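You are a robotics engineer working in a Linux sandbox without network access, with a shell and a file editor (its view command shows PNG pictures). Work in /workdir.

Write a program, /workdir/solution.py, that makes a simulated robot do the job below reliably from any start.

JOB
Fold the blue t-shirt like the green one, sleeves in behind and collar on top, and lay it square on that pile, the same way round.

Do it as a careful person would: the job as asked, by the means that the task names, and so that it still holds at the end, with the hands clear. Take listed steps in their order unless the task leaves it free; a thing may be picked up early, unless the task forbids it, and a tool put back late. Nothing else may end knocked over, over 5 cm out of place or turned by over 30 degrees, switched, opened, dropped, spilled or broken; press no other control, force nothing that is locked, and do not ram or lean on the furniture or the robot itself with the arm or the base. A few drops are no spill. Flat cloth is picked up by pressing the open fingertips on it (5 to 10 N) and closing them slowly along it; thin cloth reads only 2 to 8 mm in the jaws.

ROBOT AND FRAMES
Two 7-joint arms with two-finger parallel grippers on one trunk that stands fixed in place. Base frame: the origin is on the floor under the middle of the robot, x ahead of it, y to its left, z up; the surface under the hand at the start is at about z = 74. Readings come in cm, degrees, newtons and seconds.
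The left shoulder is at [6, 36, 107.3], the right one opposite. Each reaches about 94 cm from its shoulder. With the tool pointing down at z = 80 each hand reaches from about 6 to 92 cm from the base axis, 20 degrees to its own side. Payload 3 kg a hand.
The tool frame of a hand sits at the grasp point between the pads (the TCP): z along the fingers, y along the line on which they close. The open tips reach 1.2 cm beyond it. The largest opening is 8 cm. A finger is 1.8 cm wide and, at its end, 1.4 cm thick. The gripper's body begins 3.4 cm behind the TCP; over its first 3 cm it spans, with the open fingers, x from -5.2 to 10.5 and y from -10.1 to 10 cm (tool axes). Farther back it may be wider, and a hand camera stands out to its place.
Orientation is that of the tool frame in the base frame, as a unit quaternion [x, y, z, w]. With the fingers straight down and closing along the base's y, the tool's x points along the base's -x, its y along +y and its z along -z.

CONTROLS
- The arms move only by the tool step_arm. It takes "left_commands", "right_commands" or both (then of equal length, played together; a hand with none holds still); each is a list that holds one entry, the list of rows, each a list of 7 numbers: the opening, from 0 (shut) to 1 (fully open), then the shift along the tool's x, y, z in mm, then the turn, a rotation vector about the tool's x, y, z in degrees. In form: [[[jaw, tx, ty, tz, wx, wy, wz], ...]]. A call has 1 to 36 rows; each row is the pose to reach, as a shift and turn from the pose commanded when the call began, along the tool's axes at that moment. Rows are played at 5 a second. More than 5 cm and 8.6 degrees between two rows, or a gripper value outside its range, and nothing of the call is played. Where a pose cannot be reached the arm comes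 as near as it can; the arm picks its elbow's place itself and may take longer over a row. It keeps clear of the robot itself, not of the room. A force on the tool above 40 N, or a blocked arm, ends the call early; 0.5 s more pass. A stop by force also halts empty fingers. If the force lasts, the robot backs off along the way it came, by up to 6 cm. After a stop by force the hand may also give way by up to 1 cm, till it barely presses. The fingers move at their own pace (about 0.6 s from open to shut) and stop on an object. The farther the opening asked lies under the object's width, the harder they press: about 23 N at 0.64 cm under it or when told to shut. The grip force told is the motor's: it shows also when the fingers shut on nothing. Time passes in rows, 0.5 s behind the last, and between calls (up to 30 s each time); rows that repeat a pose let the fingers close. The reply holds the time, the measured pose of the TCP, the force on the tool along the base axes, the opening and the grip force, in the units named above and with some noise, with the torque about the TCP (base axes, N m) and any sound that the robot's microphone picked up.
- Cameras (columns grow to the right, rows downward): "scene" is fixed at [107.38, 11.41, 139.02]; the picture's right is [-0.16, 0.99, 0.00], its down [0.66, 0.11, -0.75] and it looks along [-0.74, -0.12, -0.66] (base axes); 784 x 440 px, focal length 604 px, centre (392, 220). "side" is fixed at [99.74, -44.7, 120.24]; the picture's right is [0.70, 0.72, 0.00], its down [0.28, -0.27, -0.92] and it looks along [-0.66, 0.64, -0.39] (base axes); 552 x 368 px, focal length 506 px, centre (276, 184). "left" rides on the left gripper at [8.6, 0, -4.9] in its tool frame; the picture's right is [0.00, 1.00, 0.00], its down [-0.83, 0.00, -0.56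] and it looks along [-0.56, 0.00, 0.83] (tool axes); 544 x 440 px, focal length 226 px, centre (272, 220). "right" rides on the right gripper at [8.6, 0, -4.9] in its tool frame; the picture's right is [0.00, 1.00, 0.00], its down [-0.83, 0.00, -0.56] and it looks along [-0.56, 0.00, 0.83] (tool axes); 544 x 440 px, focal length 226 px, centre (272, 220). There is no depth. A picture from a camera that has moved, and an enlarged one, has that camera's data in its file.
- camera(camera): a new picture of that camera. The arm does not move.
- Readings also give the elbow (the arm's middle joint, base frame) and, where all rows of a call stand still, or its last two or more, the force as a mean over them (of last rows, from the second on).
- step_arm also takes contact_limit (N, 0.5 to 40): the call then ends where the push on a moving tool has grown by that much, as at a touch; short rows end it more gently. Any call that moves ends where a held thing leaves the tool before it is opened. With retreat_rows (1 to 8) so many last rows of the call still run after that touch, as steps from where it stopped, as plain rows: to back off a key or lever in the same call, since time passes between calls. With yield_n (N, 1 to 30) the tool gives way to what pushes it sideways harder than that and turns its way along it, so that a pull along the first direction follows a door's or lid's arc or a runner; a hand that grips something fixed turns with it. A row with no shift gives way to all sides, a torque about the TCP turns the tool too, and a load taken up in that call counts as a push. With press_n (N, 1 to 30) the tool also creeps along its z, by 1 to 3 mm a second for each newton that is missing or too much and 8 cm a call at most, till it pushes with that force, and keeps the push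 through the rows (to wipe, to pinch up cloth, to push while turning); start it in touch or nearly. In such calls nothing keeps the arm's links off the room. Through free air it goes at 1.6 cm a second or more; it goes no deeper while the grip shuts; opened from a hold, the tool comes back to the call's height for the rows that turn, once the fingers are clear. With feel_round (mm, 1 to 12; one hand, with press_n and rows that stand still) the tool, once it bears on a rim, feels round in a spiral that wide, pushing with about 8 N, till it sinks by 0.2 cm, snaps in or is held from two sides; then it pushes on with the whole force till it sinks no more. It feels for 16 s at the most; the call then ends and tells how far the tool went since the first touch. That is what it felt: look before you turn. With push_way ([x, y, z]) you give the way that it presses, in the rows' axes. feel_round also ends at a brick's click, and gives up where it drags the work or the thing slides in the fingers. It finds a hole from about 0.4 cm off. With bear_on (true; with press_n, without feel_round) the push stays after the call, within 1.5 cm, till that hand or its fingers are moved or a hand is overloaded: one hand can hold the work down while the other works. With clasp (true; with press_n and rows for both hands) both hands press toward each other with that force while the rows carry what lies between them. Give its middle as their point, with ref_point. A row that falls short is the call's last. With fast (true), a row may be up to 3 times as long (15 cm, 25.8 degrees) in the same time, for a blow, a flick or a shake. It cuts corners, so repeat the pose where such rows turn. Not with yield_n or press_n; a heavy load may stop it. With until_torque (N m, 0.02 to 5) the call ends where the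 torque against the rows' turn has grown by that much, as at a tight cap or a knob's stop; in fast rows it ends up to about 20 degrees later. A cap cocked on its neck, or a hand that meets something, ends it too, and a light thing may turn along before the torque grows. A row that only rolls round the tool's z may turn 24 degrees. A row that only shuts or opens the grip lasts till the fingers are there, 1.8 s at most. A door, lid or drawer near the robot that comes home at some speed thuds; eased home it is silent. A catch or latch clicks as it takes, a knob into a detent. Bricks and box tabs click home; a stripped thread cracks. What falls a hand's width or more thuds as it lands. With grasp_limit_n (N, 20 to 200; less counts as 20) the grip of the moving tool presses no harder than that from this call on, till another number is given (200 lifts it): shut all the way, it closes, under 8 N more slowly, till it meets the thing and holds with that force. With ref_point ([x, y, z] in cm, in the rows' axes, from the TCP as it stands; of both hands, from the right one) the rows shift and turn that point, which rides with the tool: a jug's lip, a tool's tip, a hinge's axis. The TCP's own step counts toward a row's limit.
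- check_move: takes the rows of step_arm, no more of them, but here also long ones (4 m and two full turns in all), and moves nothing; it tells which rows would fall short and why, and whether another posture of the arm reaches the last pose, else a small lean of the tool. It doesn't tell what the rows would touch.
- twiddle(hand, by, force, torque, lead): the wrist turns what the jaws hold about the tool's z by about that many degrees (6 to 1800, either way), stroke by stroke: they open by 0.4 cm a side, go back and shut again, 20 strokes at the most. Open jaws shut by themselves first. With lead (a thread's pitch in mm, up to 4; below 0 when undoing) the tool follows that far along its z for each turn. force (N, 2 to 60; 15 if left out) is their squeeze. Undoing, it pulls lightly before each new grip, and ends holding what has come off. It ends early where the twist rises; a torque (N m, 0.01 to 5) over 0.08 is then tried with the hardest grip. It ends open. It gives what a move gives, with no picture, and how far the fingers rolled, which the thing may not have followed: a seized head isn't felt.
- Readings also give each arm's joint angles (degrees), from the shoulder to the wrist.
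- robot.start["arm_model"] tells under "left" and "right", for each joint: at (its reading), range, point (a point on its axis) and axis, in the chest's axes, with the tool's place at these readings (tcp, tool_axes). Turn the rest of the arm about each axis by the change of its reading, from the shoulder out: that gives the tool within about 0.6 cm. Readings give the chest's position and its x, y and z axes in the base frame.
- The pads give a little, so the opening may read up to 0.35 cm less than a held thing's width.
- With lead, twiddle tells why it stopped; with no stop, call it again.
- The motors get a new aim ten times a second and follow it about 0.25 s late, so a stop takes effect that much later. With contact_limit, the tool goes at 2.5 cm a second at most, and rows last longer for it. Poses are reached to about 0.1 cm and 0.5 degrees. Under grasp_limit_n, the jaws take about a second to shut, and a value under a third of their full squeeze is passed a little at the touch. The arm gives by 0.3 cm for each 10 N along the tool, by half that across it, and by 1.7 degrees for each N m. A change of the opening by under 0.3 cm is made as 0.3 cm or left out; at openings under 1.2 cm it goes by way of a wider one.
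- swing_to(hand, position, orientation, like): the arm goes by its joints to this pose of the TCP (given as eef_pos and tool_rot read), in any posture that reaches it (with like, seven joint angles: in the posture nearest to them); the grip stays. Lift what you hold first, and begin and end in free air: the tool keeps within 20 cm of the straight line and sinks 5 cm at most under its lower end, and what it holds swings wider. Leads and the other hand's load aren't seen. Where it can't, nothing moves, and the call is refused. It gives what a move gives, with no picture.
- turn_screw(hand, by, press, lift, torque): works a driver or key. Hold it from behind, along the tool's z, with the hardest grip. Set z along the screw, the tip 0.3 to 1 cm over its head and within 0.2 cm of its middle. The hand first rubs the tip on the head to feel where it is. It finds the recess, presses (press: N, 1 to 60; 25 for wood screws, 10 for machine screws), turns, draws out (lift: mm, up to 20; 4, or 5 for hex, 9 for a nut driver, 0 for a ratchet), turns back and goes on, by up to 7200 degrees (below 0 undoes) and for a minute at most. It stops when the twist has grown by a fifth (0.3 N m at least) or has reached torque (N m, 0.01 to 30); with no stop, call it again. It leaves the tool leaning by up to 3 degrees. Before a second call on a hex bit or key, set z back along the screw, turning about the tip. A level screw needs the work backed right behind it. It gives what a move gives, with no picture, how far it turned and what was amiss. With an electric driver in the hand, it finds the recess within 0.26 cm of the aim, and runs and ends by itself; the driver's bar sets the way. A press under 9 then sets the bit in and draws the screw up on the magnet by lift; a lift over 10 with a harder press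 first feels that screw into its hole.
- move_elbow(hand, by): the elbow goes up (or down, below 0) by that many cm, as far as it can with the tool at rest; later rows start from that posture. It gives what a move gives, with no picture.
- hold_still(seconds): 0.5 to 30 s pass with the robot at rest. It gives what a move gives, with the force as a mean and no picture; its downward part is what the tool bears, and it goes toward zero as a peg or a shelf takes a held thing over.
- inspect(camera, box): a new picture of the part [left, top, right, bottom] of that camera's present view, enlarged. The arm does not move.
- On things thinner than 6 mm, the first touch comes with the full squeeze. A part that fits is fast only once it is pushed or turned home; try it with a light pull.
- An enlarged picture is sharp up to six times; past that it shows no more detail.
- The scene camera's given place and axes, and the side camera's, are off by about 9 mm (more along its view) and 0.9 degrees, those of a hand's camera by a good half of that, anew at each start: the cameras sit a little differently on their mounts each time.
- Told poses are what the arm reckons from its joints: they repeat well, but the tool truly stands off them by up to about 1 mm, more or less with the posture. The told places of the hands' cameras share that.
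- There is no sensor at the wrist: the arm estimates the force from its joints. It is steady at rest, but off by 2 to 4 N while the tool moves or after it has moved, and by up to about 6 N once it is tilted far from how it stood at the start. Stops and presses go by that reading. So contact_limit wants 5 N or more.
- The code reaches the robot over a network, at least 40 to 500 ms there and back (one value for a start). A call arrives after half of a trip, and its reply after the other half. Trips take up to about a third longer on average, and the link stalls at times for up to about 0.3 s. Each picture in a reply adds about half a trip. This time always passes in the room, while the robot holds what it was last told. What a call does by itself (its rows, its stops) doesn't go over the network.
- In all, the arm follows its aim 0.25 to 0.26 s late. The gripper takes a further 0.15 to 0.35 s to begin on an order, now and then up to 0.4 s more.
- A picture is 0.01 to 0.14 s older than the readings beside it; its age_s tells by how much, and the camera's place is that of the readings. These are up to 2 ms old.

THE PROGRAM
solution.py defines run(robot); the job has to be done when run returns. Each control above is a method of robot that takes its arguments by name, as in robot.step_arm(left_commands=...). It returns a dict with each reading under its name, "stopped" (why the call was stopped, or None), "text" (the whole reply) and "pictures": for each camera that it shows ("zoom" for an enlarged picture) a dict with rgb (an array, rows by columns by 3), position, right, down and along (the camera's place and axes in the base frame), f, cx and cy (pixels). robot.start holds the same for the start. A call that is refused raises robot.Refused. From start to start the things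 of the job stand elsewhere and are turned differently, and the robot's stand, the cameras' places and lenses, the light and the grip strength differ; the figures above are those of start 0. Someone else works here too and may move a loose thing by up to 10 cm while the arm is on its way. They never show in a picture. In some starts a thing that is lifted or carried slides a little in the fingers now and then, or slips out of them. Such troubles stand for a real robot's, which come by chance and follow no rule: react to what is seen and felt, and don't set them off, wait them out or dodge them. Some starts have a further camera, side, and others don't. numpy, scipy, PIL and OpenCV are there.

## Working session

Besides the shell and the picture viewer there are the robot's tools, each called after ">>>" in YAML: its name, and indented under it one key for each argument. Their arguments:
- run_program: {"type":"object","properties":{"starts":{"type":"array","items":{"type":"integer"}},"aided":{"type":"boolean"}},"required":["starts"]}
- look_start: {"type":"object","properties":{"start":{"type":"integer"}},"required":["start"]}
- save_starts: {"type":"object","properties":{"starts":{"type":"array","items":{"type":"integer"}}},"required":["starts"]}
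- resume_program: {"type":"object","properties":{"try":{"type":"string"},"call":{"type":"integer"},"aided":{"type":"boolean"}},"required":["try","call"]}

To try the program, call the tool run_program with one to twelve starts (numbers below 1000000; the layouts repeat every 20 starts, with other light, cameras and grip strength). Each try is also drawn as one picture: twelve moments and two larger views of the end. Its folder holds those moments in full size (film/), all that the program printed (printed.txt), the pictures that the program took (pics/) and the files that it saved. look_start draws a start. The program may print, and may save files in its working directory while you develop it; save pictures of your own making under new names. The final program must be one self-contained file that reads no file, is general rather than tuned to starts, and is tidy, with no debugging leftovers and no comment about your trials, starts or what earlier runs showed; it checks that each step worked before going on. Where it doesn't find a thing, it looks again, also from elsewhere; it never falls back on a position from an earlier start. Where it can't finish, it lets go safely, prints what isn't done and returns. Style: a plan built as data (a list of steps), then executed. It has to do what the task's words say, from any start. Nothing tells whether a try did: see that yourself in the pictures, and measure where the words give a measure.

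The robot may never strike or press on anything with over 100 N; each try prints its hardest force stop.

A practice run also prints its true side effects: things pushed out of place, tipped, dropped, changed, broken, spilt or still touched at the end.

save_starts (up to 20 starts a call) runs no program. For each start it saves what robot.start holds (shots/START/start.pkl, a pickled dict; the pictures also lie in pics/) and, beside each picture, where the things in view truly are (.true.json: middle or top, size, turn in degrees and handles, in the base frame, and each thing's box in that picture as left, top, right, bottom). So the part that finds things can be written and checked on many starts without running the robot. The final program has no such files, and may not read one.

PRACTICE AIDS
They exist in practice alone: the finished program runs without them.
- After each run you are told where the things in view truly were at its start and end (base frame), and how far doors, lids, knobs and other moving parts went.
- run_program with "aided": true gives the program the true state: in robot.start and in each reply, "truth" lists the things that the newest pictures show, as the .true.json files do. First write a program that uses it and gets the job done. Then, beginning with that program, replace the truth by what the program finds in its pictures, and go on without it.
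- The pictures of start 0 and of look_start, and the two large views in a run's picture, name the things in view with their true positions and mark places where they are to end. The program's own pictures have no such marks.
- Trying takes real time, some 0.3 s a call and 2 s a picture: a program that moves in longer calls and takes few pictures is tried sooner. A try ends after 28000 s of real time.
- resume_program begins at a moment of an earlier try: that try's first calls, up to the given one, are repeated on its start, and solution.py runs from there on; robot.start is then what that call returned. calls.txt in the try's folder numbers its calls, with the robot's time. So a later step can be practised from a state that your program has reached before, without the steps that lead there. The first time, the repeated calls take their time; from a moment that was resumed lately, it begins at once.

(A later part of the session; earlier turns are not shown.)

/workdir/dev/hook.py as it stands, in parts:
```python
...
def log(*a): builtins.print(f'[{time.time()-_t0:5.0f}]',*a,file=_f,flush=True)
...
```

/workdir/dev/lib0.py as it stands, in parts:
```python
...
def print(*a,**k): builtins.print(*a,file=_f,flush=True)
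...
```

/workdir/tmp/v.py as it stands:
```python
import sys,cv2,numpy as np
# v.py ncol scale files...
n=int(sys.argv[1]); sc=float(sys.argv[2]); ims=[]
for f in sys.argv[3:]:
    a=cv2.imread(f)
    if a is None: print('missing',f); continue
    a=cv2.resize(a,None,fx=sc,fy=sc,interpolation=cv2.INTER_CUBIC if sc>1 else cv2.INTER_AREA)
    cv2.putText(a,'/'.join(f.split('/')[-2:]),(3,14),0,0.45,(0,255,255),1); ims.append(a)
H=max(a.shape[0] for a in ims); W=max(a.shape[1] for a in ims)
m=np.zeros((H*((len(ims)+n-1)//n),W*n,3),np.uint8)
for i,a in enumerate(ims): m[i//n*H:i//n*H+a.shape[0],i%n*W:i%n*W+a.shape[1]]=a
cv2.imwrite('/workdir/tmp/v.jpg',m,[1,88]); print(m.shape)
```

View /workdir/tmp/v1.jpg

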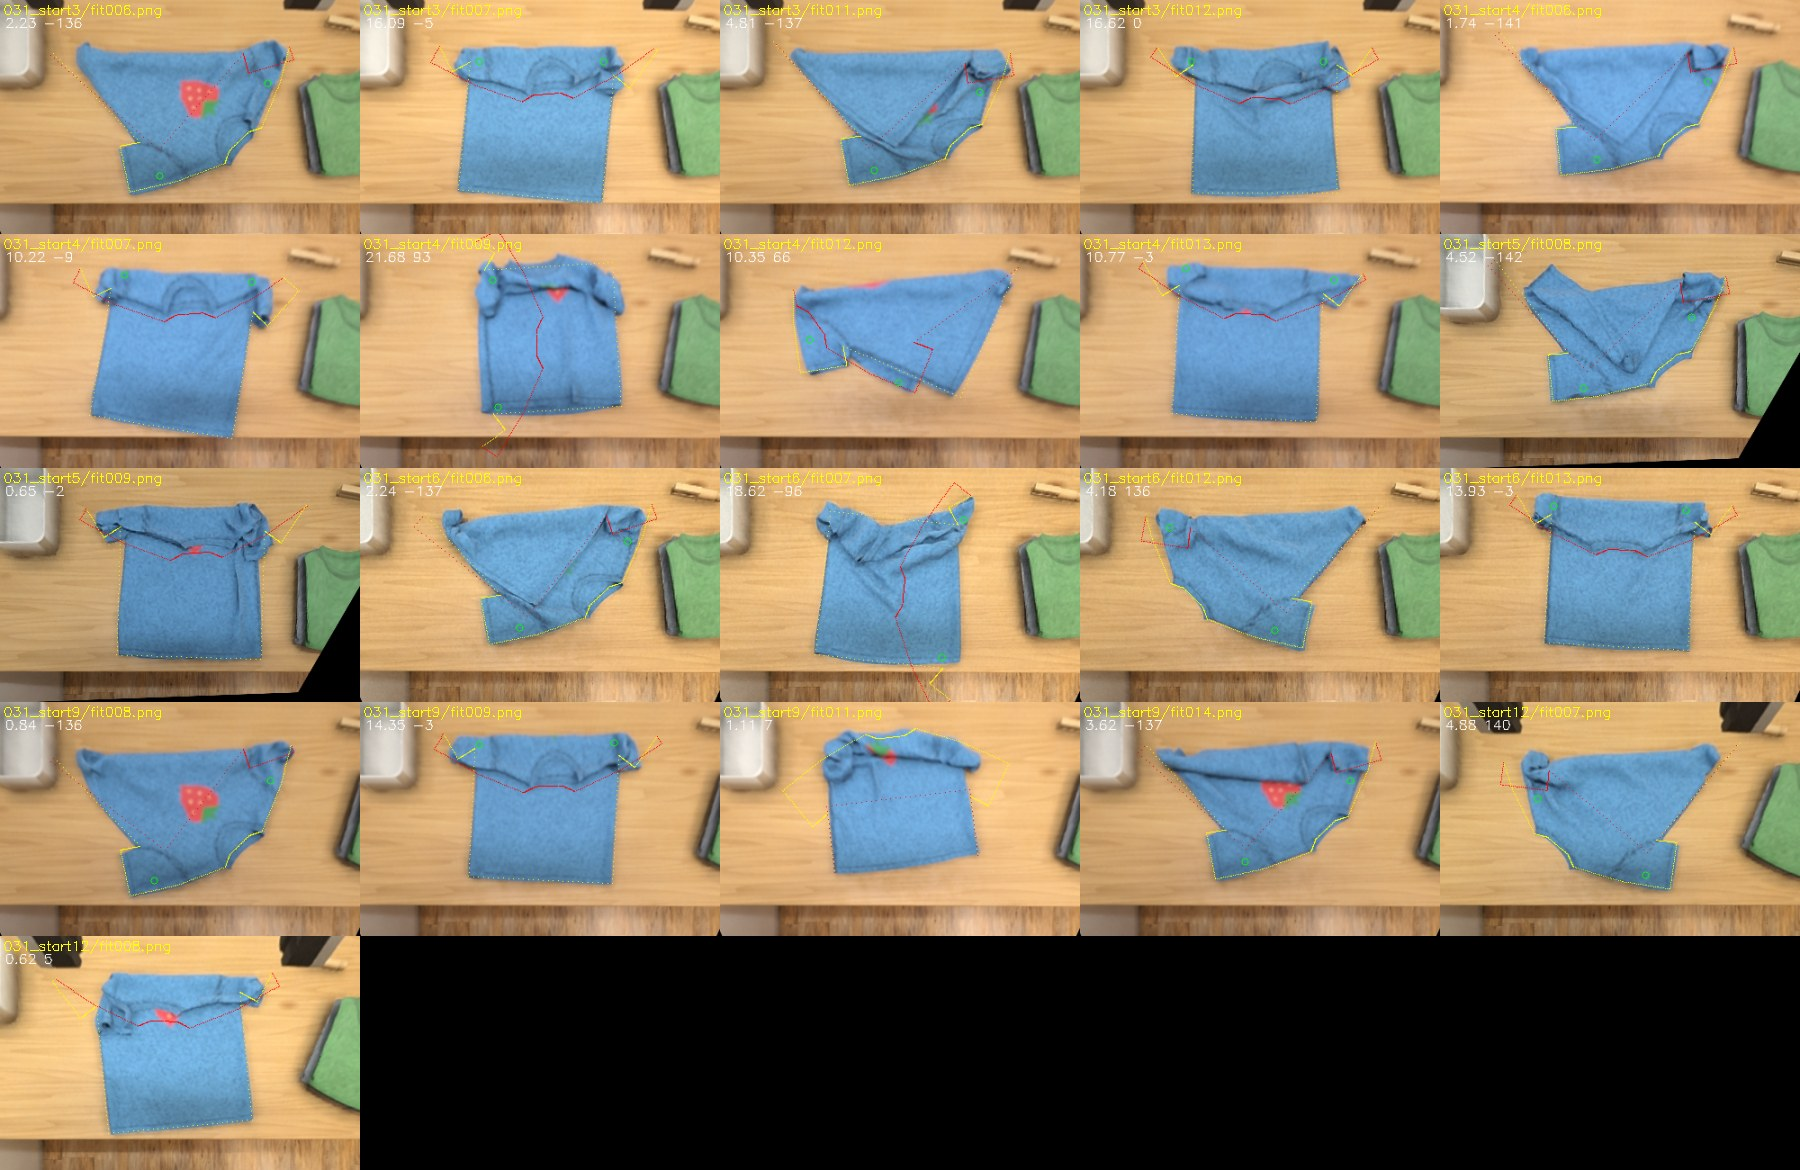

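View /workdir/tmp/v2.jpg

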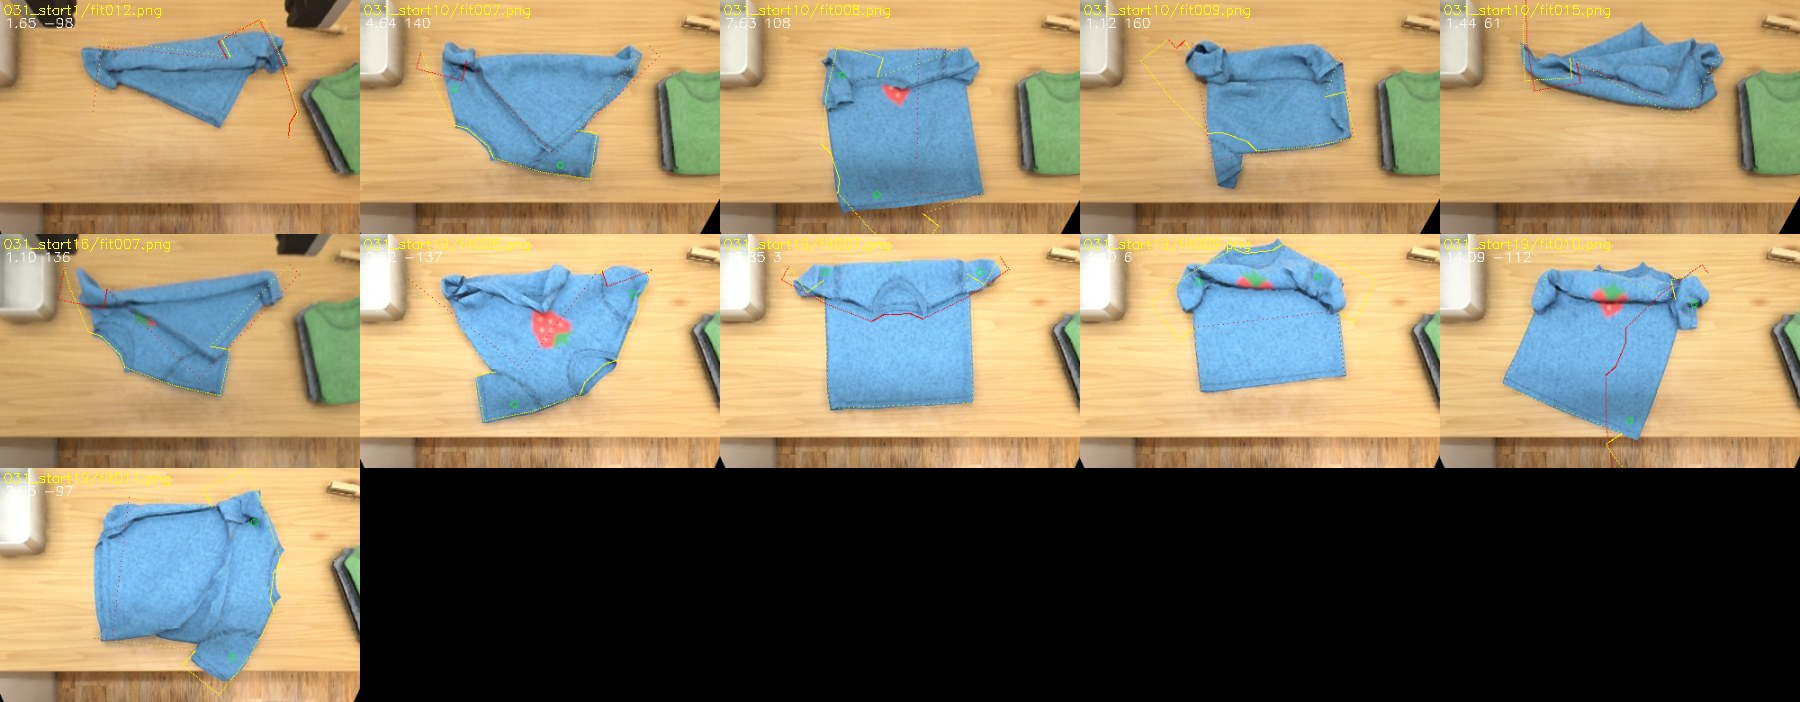

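View /workdir/tmp/v.jpg

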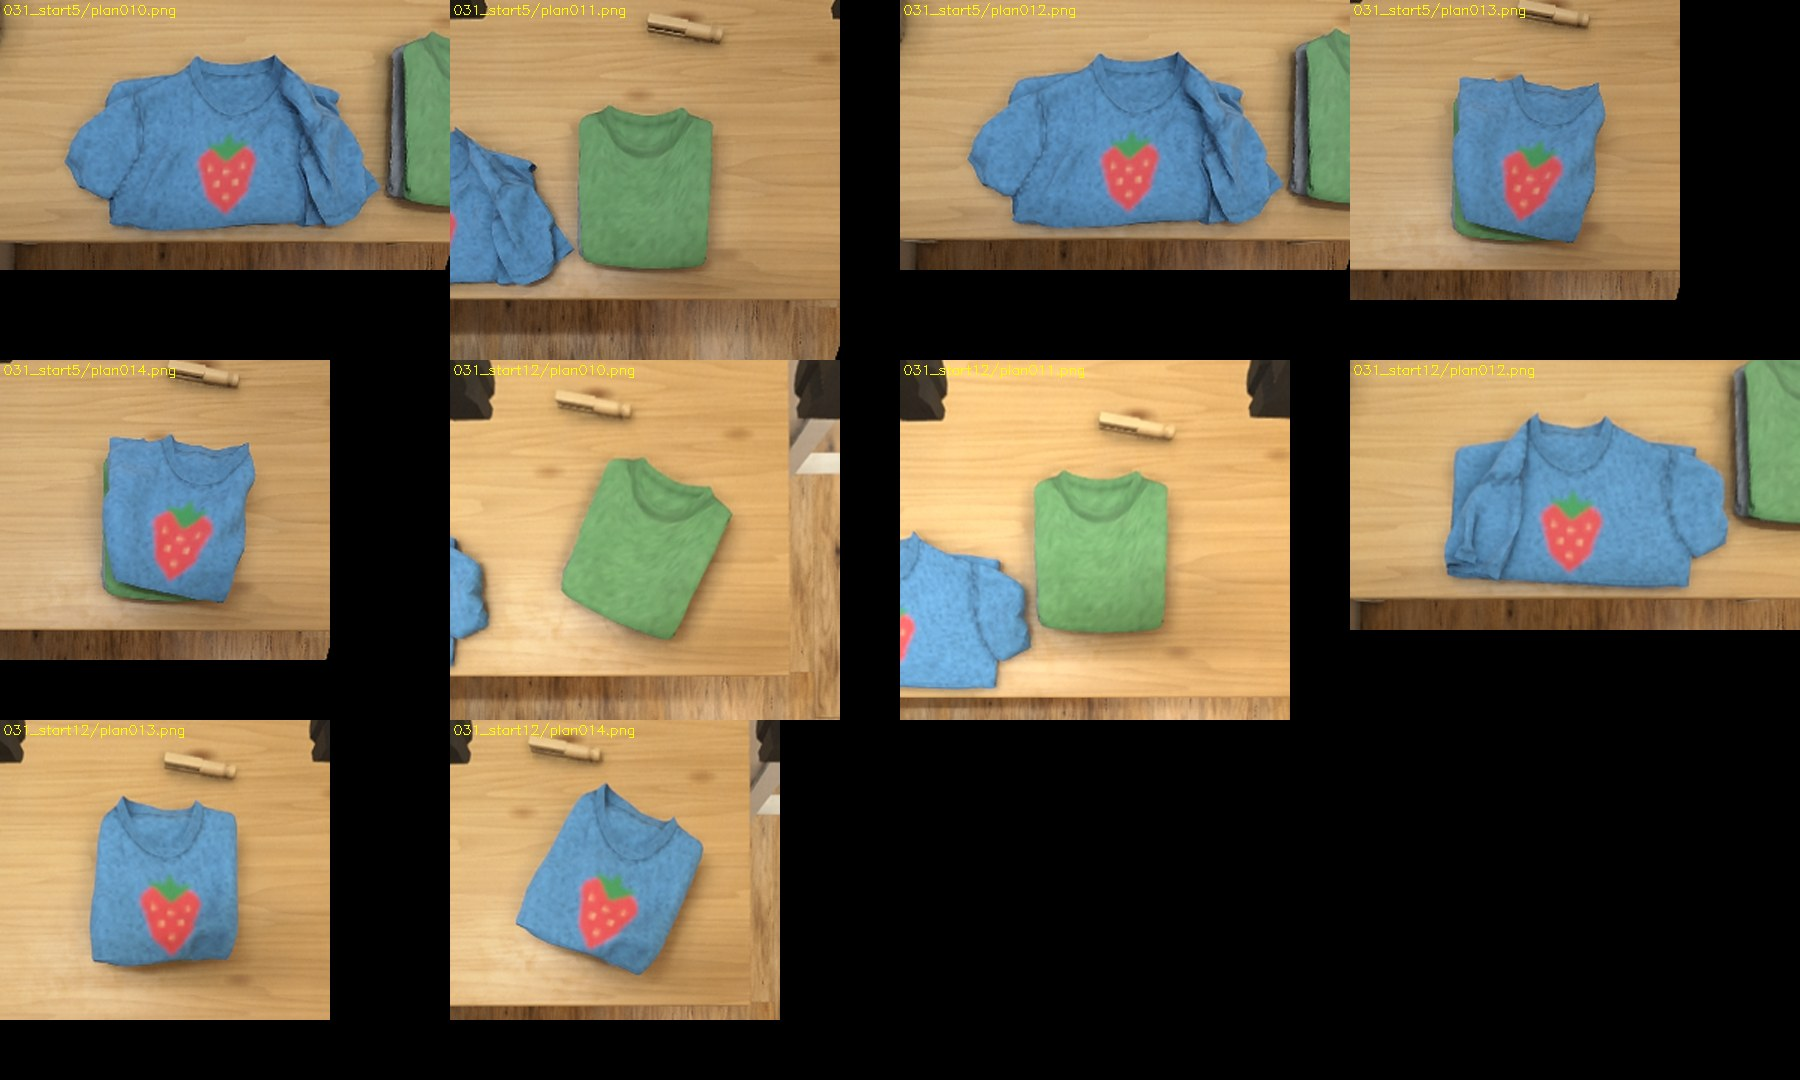

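```bash
cd /workdir; python tmp/v.py 6 0.75 runs/031_start1/plan00[3-9].png runs/031_start1/plan01*.png runs/031_start16/plan00[3-9].png runs/031_start16/plan01*.png; grep -vE "PIC|PLAN" runs/031_start12/log.txt | cut -c1-230 | head -90
```

```text
(975, 1800, 3)
[    0] STEP look over the table
[    3] 2s swing swing<survey<run l:[57.0,24.0,114.0]F[-1,1,-2]w8.00q[5,0,8,107,2,83,12] 
[    7] 4s swing swing<survey<run r:[57.0,-24.0,114.0]F[1,-1,0]w8.00q[10,0,2,107,2,83,12] 
[    8] STEP draw the shirt out by two opposite corners
[   12] 7s swing swing<rest<look l:[44.0,42.0,106.0]F[0,0,0]w8.00q[-8,-28,-1,149,0,60,0] 
[   15] 9s swing swing<look<locate_shirt r:[60.6,3.4,112.0]F[1,1,0]w8.00q[29,29,7,70,2,90,36] 
[   17] GRIP left 3.8 (74+4.3j) -12
[   22] 13s swing swing<rest<take_tip r:[44.0,-42.0,106.0]F[3,0,-1]w8.00q[-8,-28,-1,149,0,59,0] 
[   28] 16s swing swing<approach<take_tip l:[74.0,4.3,94.0]F[0,2,1]w8.00q[18,45,11,71,-9,65,17] 
[   38] 18s step_ pinch<take<take_tip l:[74.1,4.4,76.7]F[-1,2,-1]w4.40q[17,61,11,70,-12,50,18] 
[  218] 25s step_ pinch<take<take_tip l:[74.2,4.3,75.7]F[0,0,6]w0.60q[18,62,11,69,-12,49,18] 
[  259] 27s step_ take<take_tip<draw_out l:[73.8,4.4,78.9]F[0,0,-3]w0.51q[17,58,11,72,-12,51,18] 
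[  353] 31s step_ lay_in_line<draw_out<run l:[64.7,-19.1,129.5]F[2,2,-1]w0.49q[27,26,22,69,-14,42,7] 
[  456] 35s step_ lay_in_line<draw_out<run l:[64.5,36.0,78.6]F[0,0,0]w0.49q[-4,33,4,118,-5,28,3] 
[  520] 38s swing swing<look<draw_out r:[55.4,0.1,112.0]F[1,-1,-1]w8.00q[18,16,19,90,1,83,37] 
[  530] LINE 35.92881851661699
[  572] 41s step_ release<draw_out<run l:[64.4,36.1,88.1]F[0,1,-1]w3.99q[-5,22,5,120,-3,39,2] 
[  572] GRIP left 3.5 (72.7+3.8j) -43
[  576] 44s swing swing<rest<take_tip r:[44.0,-42.0,106.0]F[2,0,0]w8.00q[-8,-28,-1,148,0,60,0] 
[  581] 46s swing swing<approach<take_tip l:[72.6,3.8,94.0]F[-1,1,0]w3.99q[15,44,16,75,-12,64,-12] 
[  589] 48s step_ pinch<take<take_tip l:[72.7,3.7,76.6]F[-1,1,0]w4.39q[17,59,13,73,-14,49,-11] 
[  756] 55s step_ pinch<take<take_tip l:[72.8,3.7,75.6]F[-1,2,8]w0.44q[17,61,12,72,-14,48,-10] 
[  785] 56s step_ take<take_tip<draw_out l:[72.5,3.9,79.0]F[-1,1,-1]w0.42q[16,56,13,76,-14,50,-10] 
[  885] 60s step_ lay_in_line<draw_out<run l:[64.6,-18.9,129.6]F[2,0,-2]w0.42q[28,26,21,70,-13,42,6] 
[  998] 65s step_ lay_in_line<draw_out<run l:[64.4,35.9,78.6]F[1,-1,1]w0.42q[-1,33,1,118,-1,28,1] 
[ 1066] 68s swing swing<look<draw_out r:[55.4,0.0,112.0]F[0,0,-1]w8.00q[21,16,15,90,2,83,36] 
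[ 1076] LINE 41.040955154577
[ 1118] 71s step_ release<draw_out<run l:[64.2,36.0,88.1]F[0,2,-2]w4.01q[-2,21,2,120,-1,38,1] 
[ 1118] GRIP left 4.1 (60-1.1j) -23
[ 1121] 73s swing swing<rest<take_tip r:[44.0,-42.1,106.0]F[2,1,-2]w8.00q[-8,-28,-1,149,0,59,0] 
[ 1125] 75s swing swing<approach<take_tip l:[60.0,-1.1,94.0]F[0,2,-1]w4.01q[5,31,33,101,-20,54,24] 
[ 1137] 77s step_ pinch<take<take_tip l:[60.0,-1.0,76.7]F[-1,1,-1]w4.42q[12,48,24,99,-28,39,29] 
[ 1239] 81s step_ pinch<take<take_tip l:[60.1,-1.0,75.7]F[-1,2,6]w0.46q[12,49,23,99,-29,38,29] 
[ 1270] 82s step_ take<take_tip<draw_out l:[59.9,-1.1,79.2]F[0,0,-2]w0.46q[11,45,25,101,-27,40,28] 
[ 1376] 86s step_ lay_in_line<draw_out<run l:[64.5,-19.2,129.5]F[2,0,-2]w0.45q[18,29,37,68,-26,44,12] 
[ 1491] 90s step_ lay_in_line<draw_out<run l:[64.5,36.0,78.8]F[0,0,-1]w0.44q[-17,34,16,118,-19,30,13] 
[ 1550] 93s swing swing<look<draw_out r:[55.5,0.0,112.0]F[2,0,-1]w8.00q[21,16,15,90,2,83,36] 
[ 1559] LINE 42.02332685545018
[ 1559] GRIP right 4.1 (61.9-2.2j) 28
[ 1601] 95s swing swing<approach<take_tip r:[61.8,-2.2,94.0]F[2,0,-1]w8.00q[1,31,35,102,-21,55,16] 
[ 1639] 97s step_ pinch<take<take_tip r:[62.0,-2.2,76.6]F[2,-1,-1]w4.40q[8,48,24,100,-30,38,22] 
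[ 1846] 105s step_ pinch<take<take_tip r:[62.1,-2.0,75.6]F[2,-1,8]w0.40q[9,49,24,99,-30,37,22] 
[ 1872] 106s step_ take<take_tip<draw_out r:[61.7,-2.4,79.0]F[2,-1,-2]w0.40q[8,45,25,102,-29,39,21] 
[ 1921] 109s step_ lay_out<draw_out<run l:[60.6,22.4,117.8]F[1,-1,-2]w0.44q[-17,-17,29,129,14,37,-9] r:[60.7,-15.8,117.5]F[3,0,-4]w0.39q[-11,-13,30,126,11,36,-8] 
[ 2030] 114s step_ lay_out<draw_out<run l:[81.5,22.6,80.9]F[0,0,-1]w0.44q[-6,56,21,77,-26,41,13] r:[81.5,-16.0,80.5]F[2,0,-2]w0.39q[3,59,17,72,-21,43,10] 
[ 2072] 118s step_ release<lay_out<draw_out l:[81.5,22.6,87.3]F[1,0,-1]w4.79q[-6,50,22,79,-23,46,12] r:[81.4,-16.1,87.0]F[2,1,-2]w4.76q[2,52,18,74,-19,47,9] 
[ 2072] STEP spread it with the print up
[ 2075] 121s swing swing<rest<look l:[44.0,42.0,106.0]F[0,-1,-1]w4.79q[-9,-28,0,149,0,59,0] 
[ 2079] 123s swing swing<look<locate_shirt r:[60.6,3.4,112.0]F[2,1,-1]w4.76q[30,29,6,70,3,90,35] 
[ 2080] 125s step_ swing<look<locate_shirt r:[60.6,3.4,112.0]F[2,1,-1]w7.96q[30,29,6,70,3,90,35] 
[ 2084] LAY Lay(frame=Frame(centre=(96.92292766327081-11.09942452911806j), turn=139.64753365099216), crease=Frame(centre=(84.16927133286904+5.251710649694367j), turn=4.916154768869544)) 0.6864405009951865 None 0.0 925.280000000000
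[ 2084] GRIP left 4.6 (74+21.7j) -70
[ 2084] GRIP right 0.3 (57.2-2.3j) -26
[ 2084] CORNERS 4.876476695348751 (74+21.745446964374672j) (57.19999999999999-2.254553035625328j) [array([38.7-10.2j, 26.5-22.6j]), array([36. +19.j , -2.7-20.1j])]
[ 2088] 130s swing swing<approach<take_upper_corners r:[57.2,-2.2,94.0]F[2,-1,-2]w7.96q[3,23,32,112,-16,50,70] 
[ 2091] 132s swing swing<approach<take_upper_corners l:[74.0,21.7,94.0]F[0,0,-1]w4.79q[-12,37,30,90,-20,58,-46] 
[ 2108] 135s step_ pinch<take<take_upper_corners l:[73.9,21.7,75.8]F[0,0,-1]w4.38q[-7,54,22,88,-27,43,-43] r:[57.2,-2.2,75.8]F[2,0,0]w4.36q[11,43,22,110,-28,32,78] 
[ 2216] 143s step_ pinch<take<take_upper_corners l:[74.0,21.6,75.5]F[-4,0,8]w0.37q[-7,55,22,88,-27,43,-43] r:[57.2,-2.1,75.5]F[2,1,6]w0.37q[12,44,21,109,-28,32,78] 
[ 2235] 144s step_ take<take_upper_corners<spread l:[73.9,21.9,78.9]F[0,-2,-2]w0.37q[-8,51,23,90,-26,45,-44] r:[57.2,-2.3,79.1]F[3,2,-1]w0.36q[10,39,23,112,-26,34,76] 
[ 2262] 147s step_ lay_out<spread<run l:[60.6,18.2,117.5]F[1,-3,-1]w0.36q[-18,-15,34,127,15,36,-10] r:[60.9,-11.2,117.6]F[3,1,-3]w0.36q[-6,-9,30,122,7,36,-5] 
[ 2329] 152s step_ lay_out<spread<run l:[83.4,18.0,80.6]F[-1,-2,-1]w0.36q[-2,63,22,65,-26,46,11] r:[83.5,-11.3,80.5]F[1,1,-1]w0.36q[8,68,18,55,-20,50,8] 
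[ 2349] 155s step_ release<lay_out<spread l:[83.3,18.1,87.0]F[1,-1,0]w4.80q[-2,56,23,68,-24,50,11] r:[83.5,-11.4,86.9]F[2,0,-1]w4.77q[8,61,18,58,-19,54,7] 
[ 2352] 159s swing swing<rest<look l:[44.0,42.0,106.0]F[1,0,0]w4.80q[-8,-28,0,149,0,59,0] 
[ 2354] 160s swing swing<look<locate_shirt r:[60.7,3.4,112.0]F[2,0,-2]w4.77q[30,28,5,70,3,89,35] 
[ 2356] 162s step_ swing<look<locate_shirt r:[60.7,3.4,112.0]F[2,0,-1]w7.97q[30,29,5,70,3,90,35] 
[ 2359] LAY Lay(frame=Frame(centre=(53.21572169815169+3.264608971716939j), turn=5.42555667364033), crease=Frame(centre=(86.74079173420192+4.954764646721785j), turn=1.567706579644053)) 0.6238189008842977 Frame(centre=(52.9994122401
[ 2359] STEP fold it in half
[ 2364] 168s swing swing<approach<fold_in_half r:[76.4,-7.8,94.0]F[2,-1,-1]w7.97q[11,46,13,72,1,61,-77] 
[ 2367] 170s swing swing<approach<fold_in_half l:[73.4,18.8,93.9]F[0,0,0]w4.80q[-15,36,33,94,-12,52,-64] 
[ 2381] 173s step_ pinch<take<fold_in_half l:[73.4,18.7,76.0]F[0,0,2]w5.35q[-10,54,25,92,-18,36,-63] r:[76.4,-7.9,75.8]F[2,0,-1]w4.38q[12,63,12,69,-1,47,-79] 
[ 2445] 180s step_ pinch<take<fold_in_half l:[73.4,18.6,75.8]F[0,1,7]w0.31q[-9,54,25,92,-18,35,-63] r:[76.5,-7.7,75.6]F[1,-1,8]w0.39q[12,63,12,68,-1,47,-78] 
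[ 2456] 182s step_ take<fold_in_half<run l:[73.2,18.8,79.0]F[0,0,-2]w0.29q[-11,50,27,94,-17,38,-63] r:[76.2,-7.9,78.9]F[1,1,-3]w0.39q[11,59,12,72,-1,48,-78] 
[ 2486] 185s step_ fold_in_half<run<run l:[73.6,22.0,101.5]F[2,-1,0]w0.28q[-18,31,34,90,-8,62,-74] r:[73.6,-4.9,101.5]F[2,0,-2]w0.39q[12,38,15,74,1,65,-67] 
[ 2523] 189s step_ fold_in_half<run<run l:[53.5,22.1,76.2]F[3,-1,1]w0.29q[-16,32,26,137,-16,14,-68] r:[53.5,-4.8,76.2]F[3,0,2]w0.39q[16,35,15,124,2,16,-63] 
[ 2542] 191s step_ release<fold_in_half<run l:[53.4,22.2,85.8]F[1,1,-2]w3.19q[-30,17,42,140,-4,25,-75] r:[53.4,-4.9,85.8]F[2,-2,-3]w3.19q[13,22,19,128,4,27,-64] 
[ 2546] 194s swing swing<rest<look l:[44.0,42.0,106.0]F[1,1,-2]w3.19q[-9,-28,0,148,0,59,0] 
[ 2550] 198s swing swing<look<locate_half r:[55.6,8.6,112.0]F[2,0,0]w3.19q[34,27,8,73,3,88,41] 
[ 2552] 199s step_ swing<look<locate_half r:[55.6,8.6,112.0]F[2,-1,1]w7.96q[34,27,8,73,3,88,41] 
[ 2553] HALF Frame(centre=(52.3269906323185+8.49322827092205j), turn=-3.270487923183566)
[ 2553] STEP bring the pile within reach of both hands
[ 2557] 203s swing swing<look<locate_pile r:[59.7,-35.1,112.0]F[2,2,0]w7.96q[-42,4,44,106,-2,81,2] 
[ 2560] FETCH Frame(centre=(68.7903846398683-35.1850290129793j), turn=-22.5) 14.0 19.5
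[ 2563] 206s swing swing<push_pile<fetch_pile r:[63.4,-48.3,92.0]F[3,1,-1]w7.96q[-63,26,49,121,1,40,-86] 
[ 2565] 208s step_ push_pile<fetch_pile<run r:[63.3,-48.3,83.0]F[3,1,-1]w7.96q[-56,36,41,121,-6,30,-84] 
[ 2567] 210s step_ push_pile<fetch_pile<run r:[63.3,-48.2,75.7]F[3,0,-2]w7.96q[-51,45,34,118,-10,23,-84] 
[ 2573] 214s step_ push_pile<fetch_pile<run r:[71.2,-32.2,75.7]F[2,0,-2]w7.96q[-33,54,35,101,-14,34,-84] 
[ 2576] 216s step_ push_pile<fetch_pile<run r:[71.0,-36.2,92.0]F[2,0,-3]w7.96q[-44,37,45,104,-7,49,-88] 
[ 2580] 219s swing swing<look<locate_pile r:[62.9,-21.6,112.0]F[1,0,0]w7.96q[0,12,14,95,-1,84,15] 
[ 2581] FETCH Frame(centre=(71.37865100911485-22.300854891663324j), turn=-1.0) 1.0 -2.0
[ 2581] STEP lay the shirt on the pile with the sleeves behind
```

View /workdir/tmp/v.jpg

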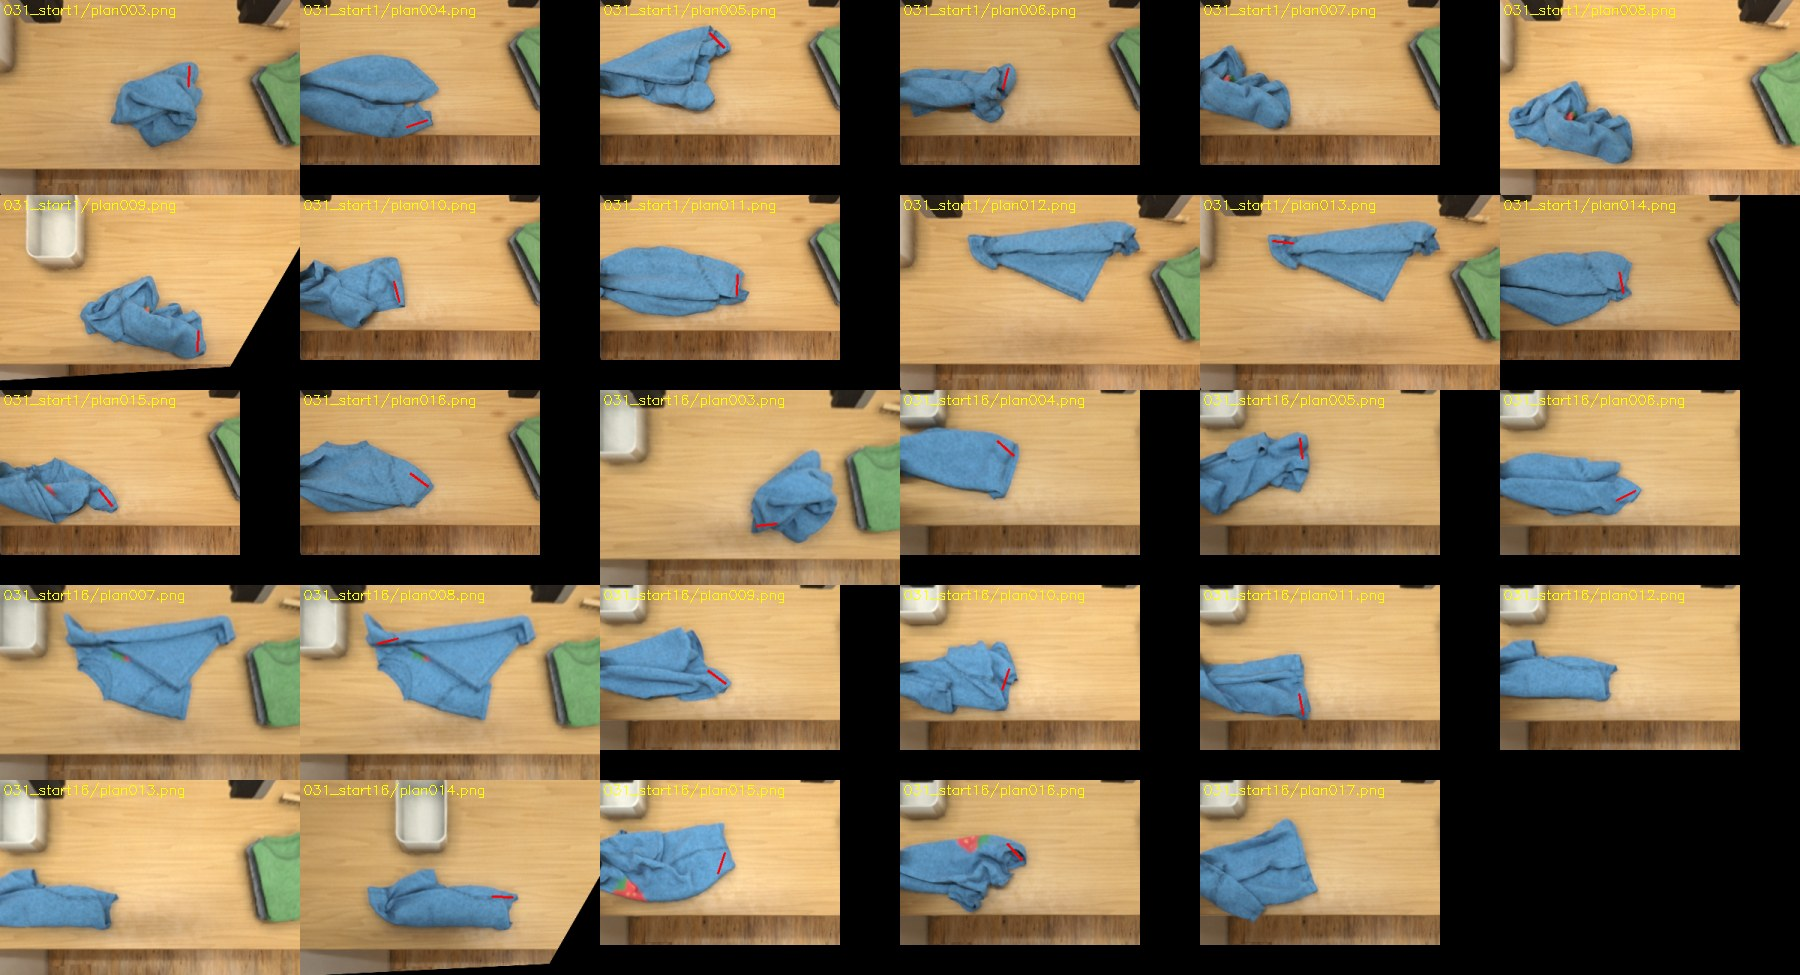

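```bash
cd /workdir; python - <<'E'
import re
for s in [0,1,2,3,4,5,6,9,10,12,16,19]:
    out=[]
    for l in open(f'runs/031_start{s}/log.txt'):
        if 'step_ take<' in l:
            who=l.split()[3] if l.split()[0]=='[' else l.split()[3]
            name=re.search(r'take<(\w+)',l).group(1)
            out.append({'take_tip':'t','take_upper_corners':'U','change_hands':'C','fold_in_half':'H','lay_on_pile':'P'}[name]+'/'.join(h+w for h,w in re.findall(r'([lr]):\[[^ ]*?w([\d.]+)',l)))
        if 'LINE' in l: out.append('>%.0f'%float(l.split()[-1]))
        if 'FAILED' in l: out.append('FAIL')
        if ' LAY ' in l: out.append('[lay]')
    print(s,' '.join(out))
E
grep -B6 -A1 "FAILED" runs/031_start3/log.txt | cut -c1-330 | head -20;  grep -iE "force|stop" runs/031_start4/log.txt | cut -c1-330
```

```text
0 tl0.61 >41 tl0.48 >44 tr0.44 [lay] Ul0.34/r0.39 [lay] Ul0.46/r0.31 Cl0.82/r0.61 [lay] Hl0.65/r0.49 FAIL [lay] FAIL tl0.66 >37 tl0.32 >43
1 tl0.74 >41 tl0.35 >40 tl0.42 >35 tl0.74 >29 FAIL tl0.70 >33 tl0.38 >43 tr0.48 [lay] FAIL tl0.61 >39 tl0.61 >36 tl0.64 >40 tl0.42
2 tl0.37 >42 tl0.34 >44 tr0.34 [lay] Ul0.37/r0.40 [lay] Ul0.65/r0.68 Cl0.65/r0.50 [lay] Ul0.78/r0.50 [lay] Ul0.59/r0.47 Cl0.59/r0.65 [lay] FAIL tl0.47
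3 tl0.43 >39 tl0.00 tl0.00 tl0.35 >43 tr0.30 [lay] Ul0.30/r0.41 [lay] Ul0.43/r0.78 FAIL FAIL tl0.03 tl0.30 >46 tr0.19 [lay] Ul0.30/r0.35 [lay] Ul0.62/r0.68 FAIL FAIL tl0.16
4 tl0.36 >39 tl0.42 >45 tr0.42 [lay] Ul0.42/r0.35 [lay] Ul0.23/r0.49 Cl0.69/r0.48 [lay] FAIL tl0.23 >45 tr0.42 [lay] Ul0.38/r0.40 [lay] Ul0.00/r0.27 Ul0.49
5 tl0.47 >38 tl0.42 >41 tl0.73 >38 tl0.44 >41 tr0.44 [lay] Ul0.47/r0.44 [lay] Hl0.39/r0.34 Pl0.73/r0.47 Pr0.78
6 tl0.37 >42 tl0.42 >44 tr0.45 [lay] Ul0.37/r0.30 [lay] FAIL tl0.46 >31 tl0.43 >34 tl0.46 >42 tr0.38 [lay] Ul0.77/r0.38 [lay] Ul0.40/r0.42 Cl0.83/r0.46
9 tl0.45 >35 tl0.81 >34 tl0.70 >38 tl0.45 >45 tr0.28 [lay] Ul0.45/r0.45 [lay] Ul0.62/r0.70 Cl0.76/r0.67 [lay] FAIL tl0.39 >44 tr0.42 [lay] Ul0.42/r0.42
10 tl0.46 >31 tl0.41 >40 tl0.43 >43 tr0.35 [lay] Ul0.39/r0.41 [lay] Ul0.48/r0.46 [lay] FAIL tl0.42 >35 tl0.29 >41 tl0.50 >36 tl0.41 >42 tr0.38 [lay] FAIL tl0.48 >38
12 tl0.51 >36 tl0.42 >41 tl0.46 >42 tr0.40 [lay] Ul0.37/r0.36 [lay] Hl0.29/r0.39 Pl0.64/r0.68
16 tl0.41 >36 tl0.45 >34 tl0.43 >42 tr0.42 [lay] FAIL tl0.71 >39 tl0.41 >35 tl0.43 >35 tl0.73 >35 FAIL tl0.35 >40 tl0.62 >38 tl0.60 >36
19 tl0.64 >36 tl0.20 >44 tr0.40 [lay] Ul0.44/r0.53 [lay] Ul0.40/r0.62 Cl0.53/r0.70 [lay] Ul0.66/r0.33 [lay] Ul0.29/r0.48 [lay] Ul0.33/r0.42 FAIL tl0.48 >24 tl0.70
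[ 2360] GRIP left 0.0 (61.2-6j) 0
[ 2360] GRIP right 4.6 (78.6-5.4j) -180
[ 2366] 180s swing swing<approach_in_line<change_hands r:[70.0,-25.0,100.0]F[1,0,1]w7.97q[-23,26,38,100,-18,60,-149] 
[ 2369] 182s swing swing<approach_in_line<change_hands l:[52.2,5.9,100.0]F[-1,4,1]w4.02q[27,0,8,135,-22,30,52] 
[ 2372] 185s step_ approach_in_line<change_hands<spread r:[78.7,-5.5,88.0]F[0,-1,2]w7.97q[6,62,31,56,-30,67,-146] 
[ 2376] 188s step_ pinch<take<change_hands l:[60.8,-5.4,83.8]F[-1,3,2]w4.32q[36,37,1,106,-32,24,65] r:[78.6,-5.5,83.0]F[1,-1,1]w4.35q[2,72,43,51,-44,70,-143]  left hand out of reach, approached as far as the arm can: row 6 (row 6: the arm would meet the other arm; short by 1.1 cm and 0.0 degrees)
[ 2376] FAILED spread it with the print up a hand fell short of its pose
[ 2377] TRUTH fail0 blue t-shirt [70.2, -0.1, 75.1] None [[58.3, 1.1, 74.1], [81.1, 21.2, 75.2], [88.2, -1.7, 75.3], [53.6, -7.7, 73.6]] [68.6, 0.1, 74.6] 0.49
[ 2377] TRUTH fail0 folded grey t-shirt [74.6, -35.4, 75.0] -85.0 None None None
[ 2377] TRUTH fail0 folded green t-shirt [73.4, -36.4, 77.1] -82.0 None None None
[ 2379] 191s step_ let_go<run<run l:[60.8,-1.0,90.5]F[-1,2,2]w4.81q[31,26,3,114,-29,27,58]  left hand out of reach, approached as far as the arm can: row 4 (row 4: the arm would meet the other arm; short by 2.9 cm and 0.0 degrees)
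[ 2379] LET GO FAILED a hand fell short of its pose
[ 2379] STEP draw the shirt out by two opposite corners
--
[ 3444] GRIP left 0.4 (61.2-6j) 0
[ 3444] GRIP right 6.1 (77.4-4.2j) -180
[ 3449] 358s swing swing<approach_in_line<change_hands r:[70.0,-25.1,100.0]F[0,-2,2]w7.97q[-23,26,38,100,-18,60,-149] 
[ 3452] 361s swing swing<approach_in_line<change_hands l:[52.2,6.1,100.0]F[1,3,2]w3.97q[28,0,6,135,-22,30,52] 
[ 3454] 363s step_ approach_in_line<change_hands<spread r:[77.5,-4.2,88.1]F[0,-1,0]w7.97q[7,62,31,56,-30,69,-145] 
[ 3457] 366s step_ pinch<take<change_hands l:[59.4,-3.7,86.4]F[0,3,2]w4.27q[36,31,1,111,-32,24,64] r:[77.6,-4.2,83.9]F[0,0,0]w4.97q[8,65,30,56,-30,65,-145]  left hand out of reach, approached as far as the arm can: row 5 (row 5: the arm would meet the other arm; short by 0.6 cm and 0.0 degrees)
[ 3303] 309s step_ pinch<take<take_upper_corners l:[88.6,22.9,75.4]F[2,2,1]w3.38q[10,74,-1,52,-7,35,22] r:[86.2,-10.1,75.9]F[-2,1,3]w3.38q[21,76,-4,49,-4,36,21] stopped in row 4 (left hand): the force on the tool passed its limit at 40 N (the readings are from after the stop); the commanded pose is now the measured one
             step=2.5, may_stop=True)
```

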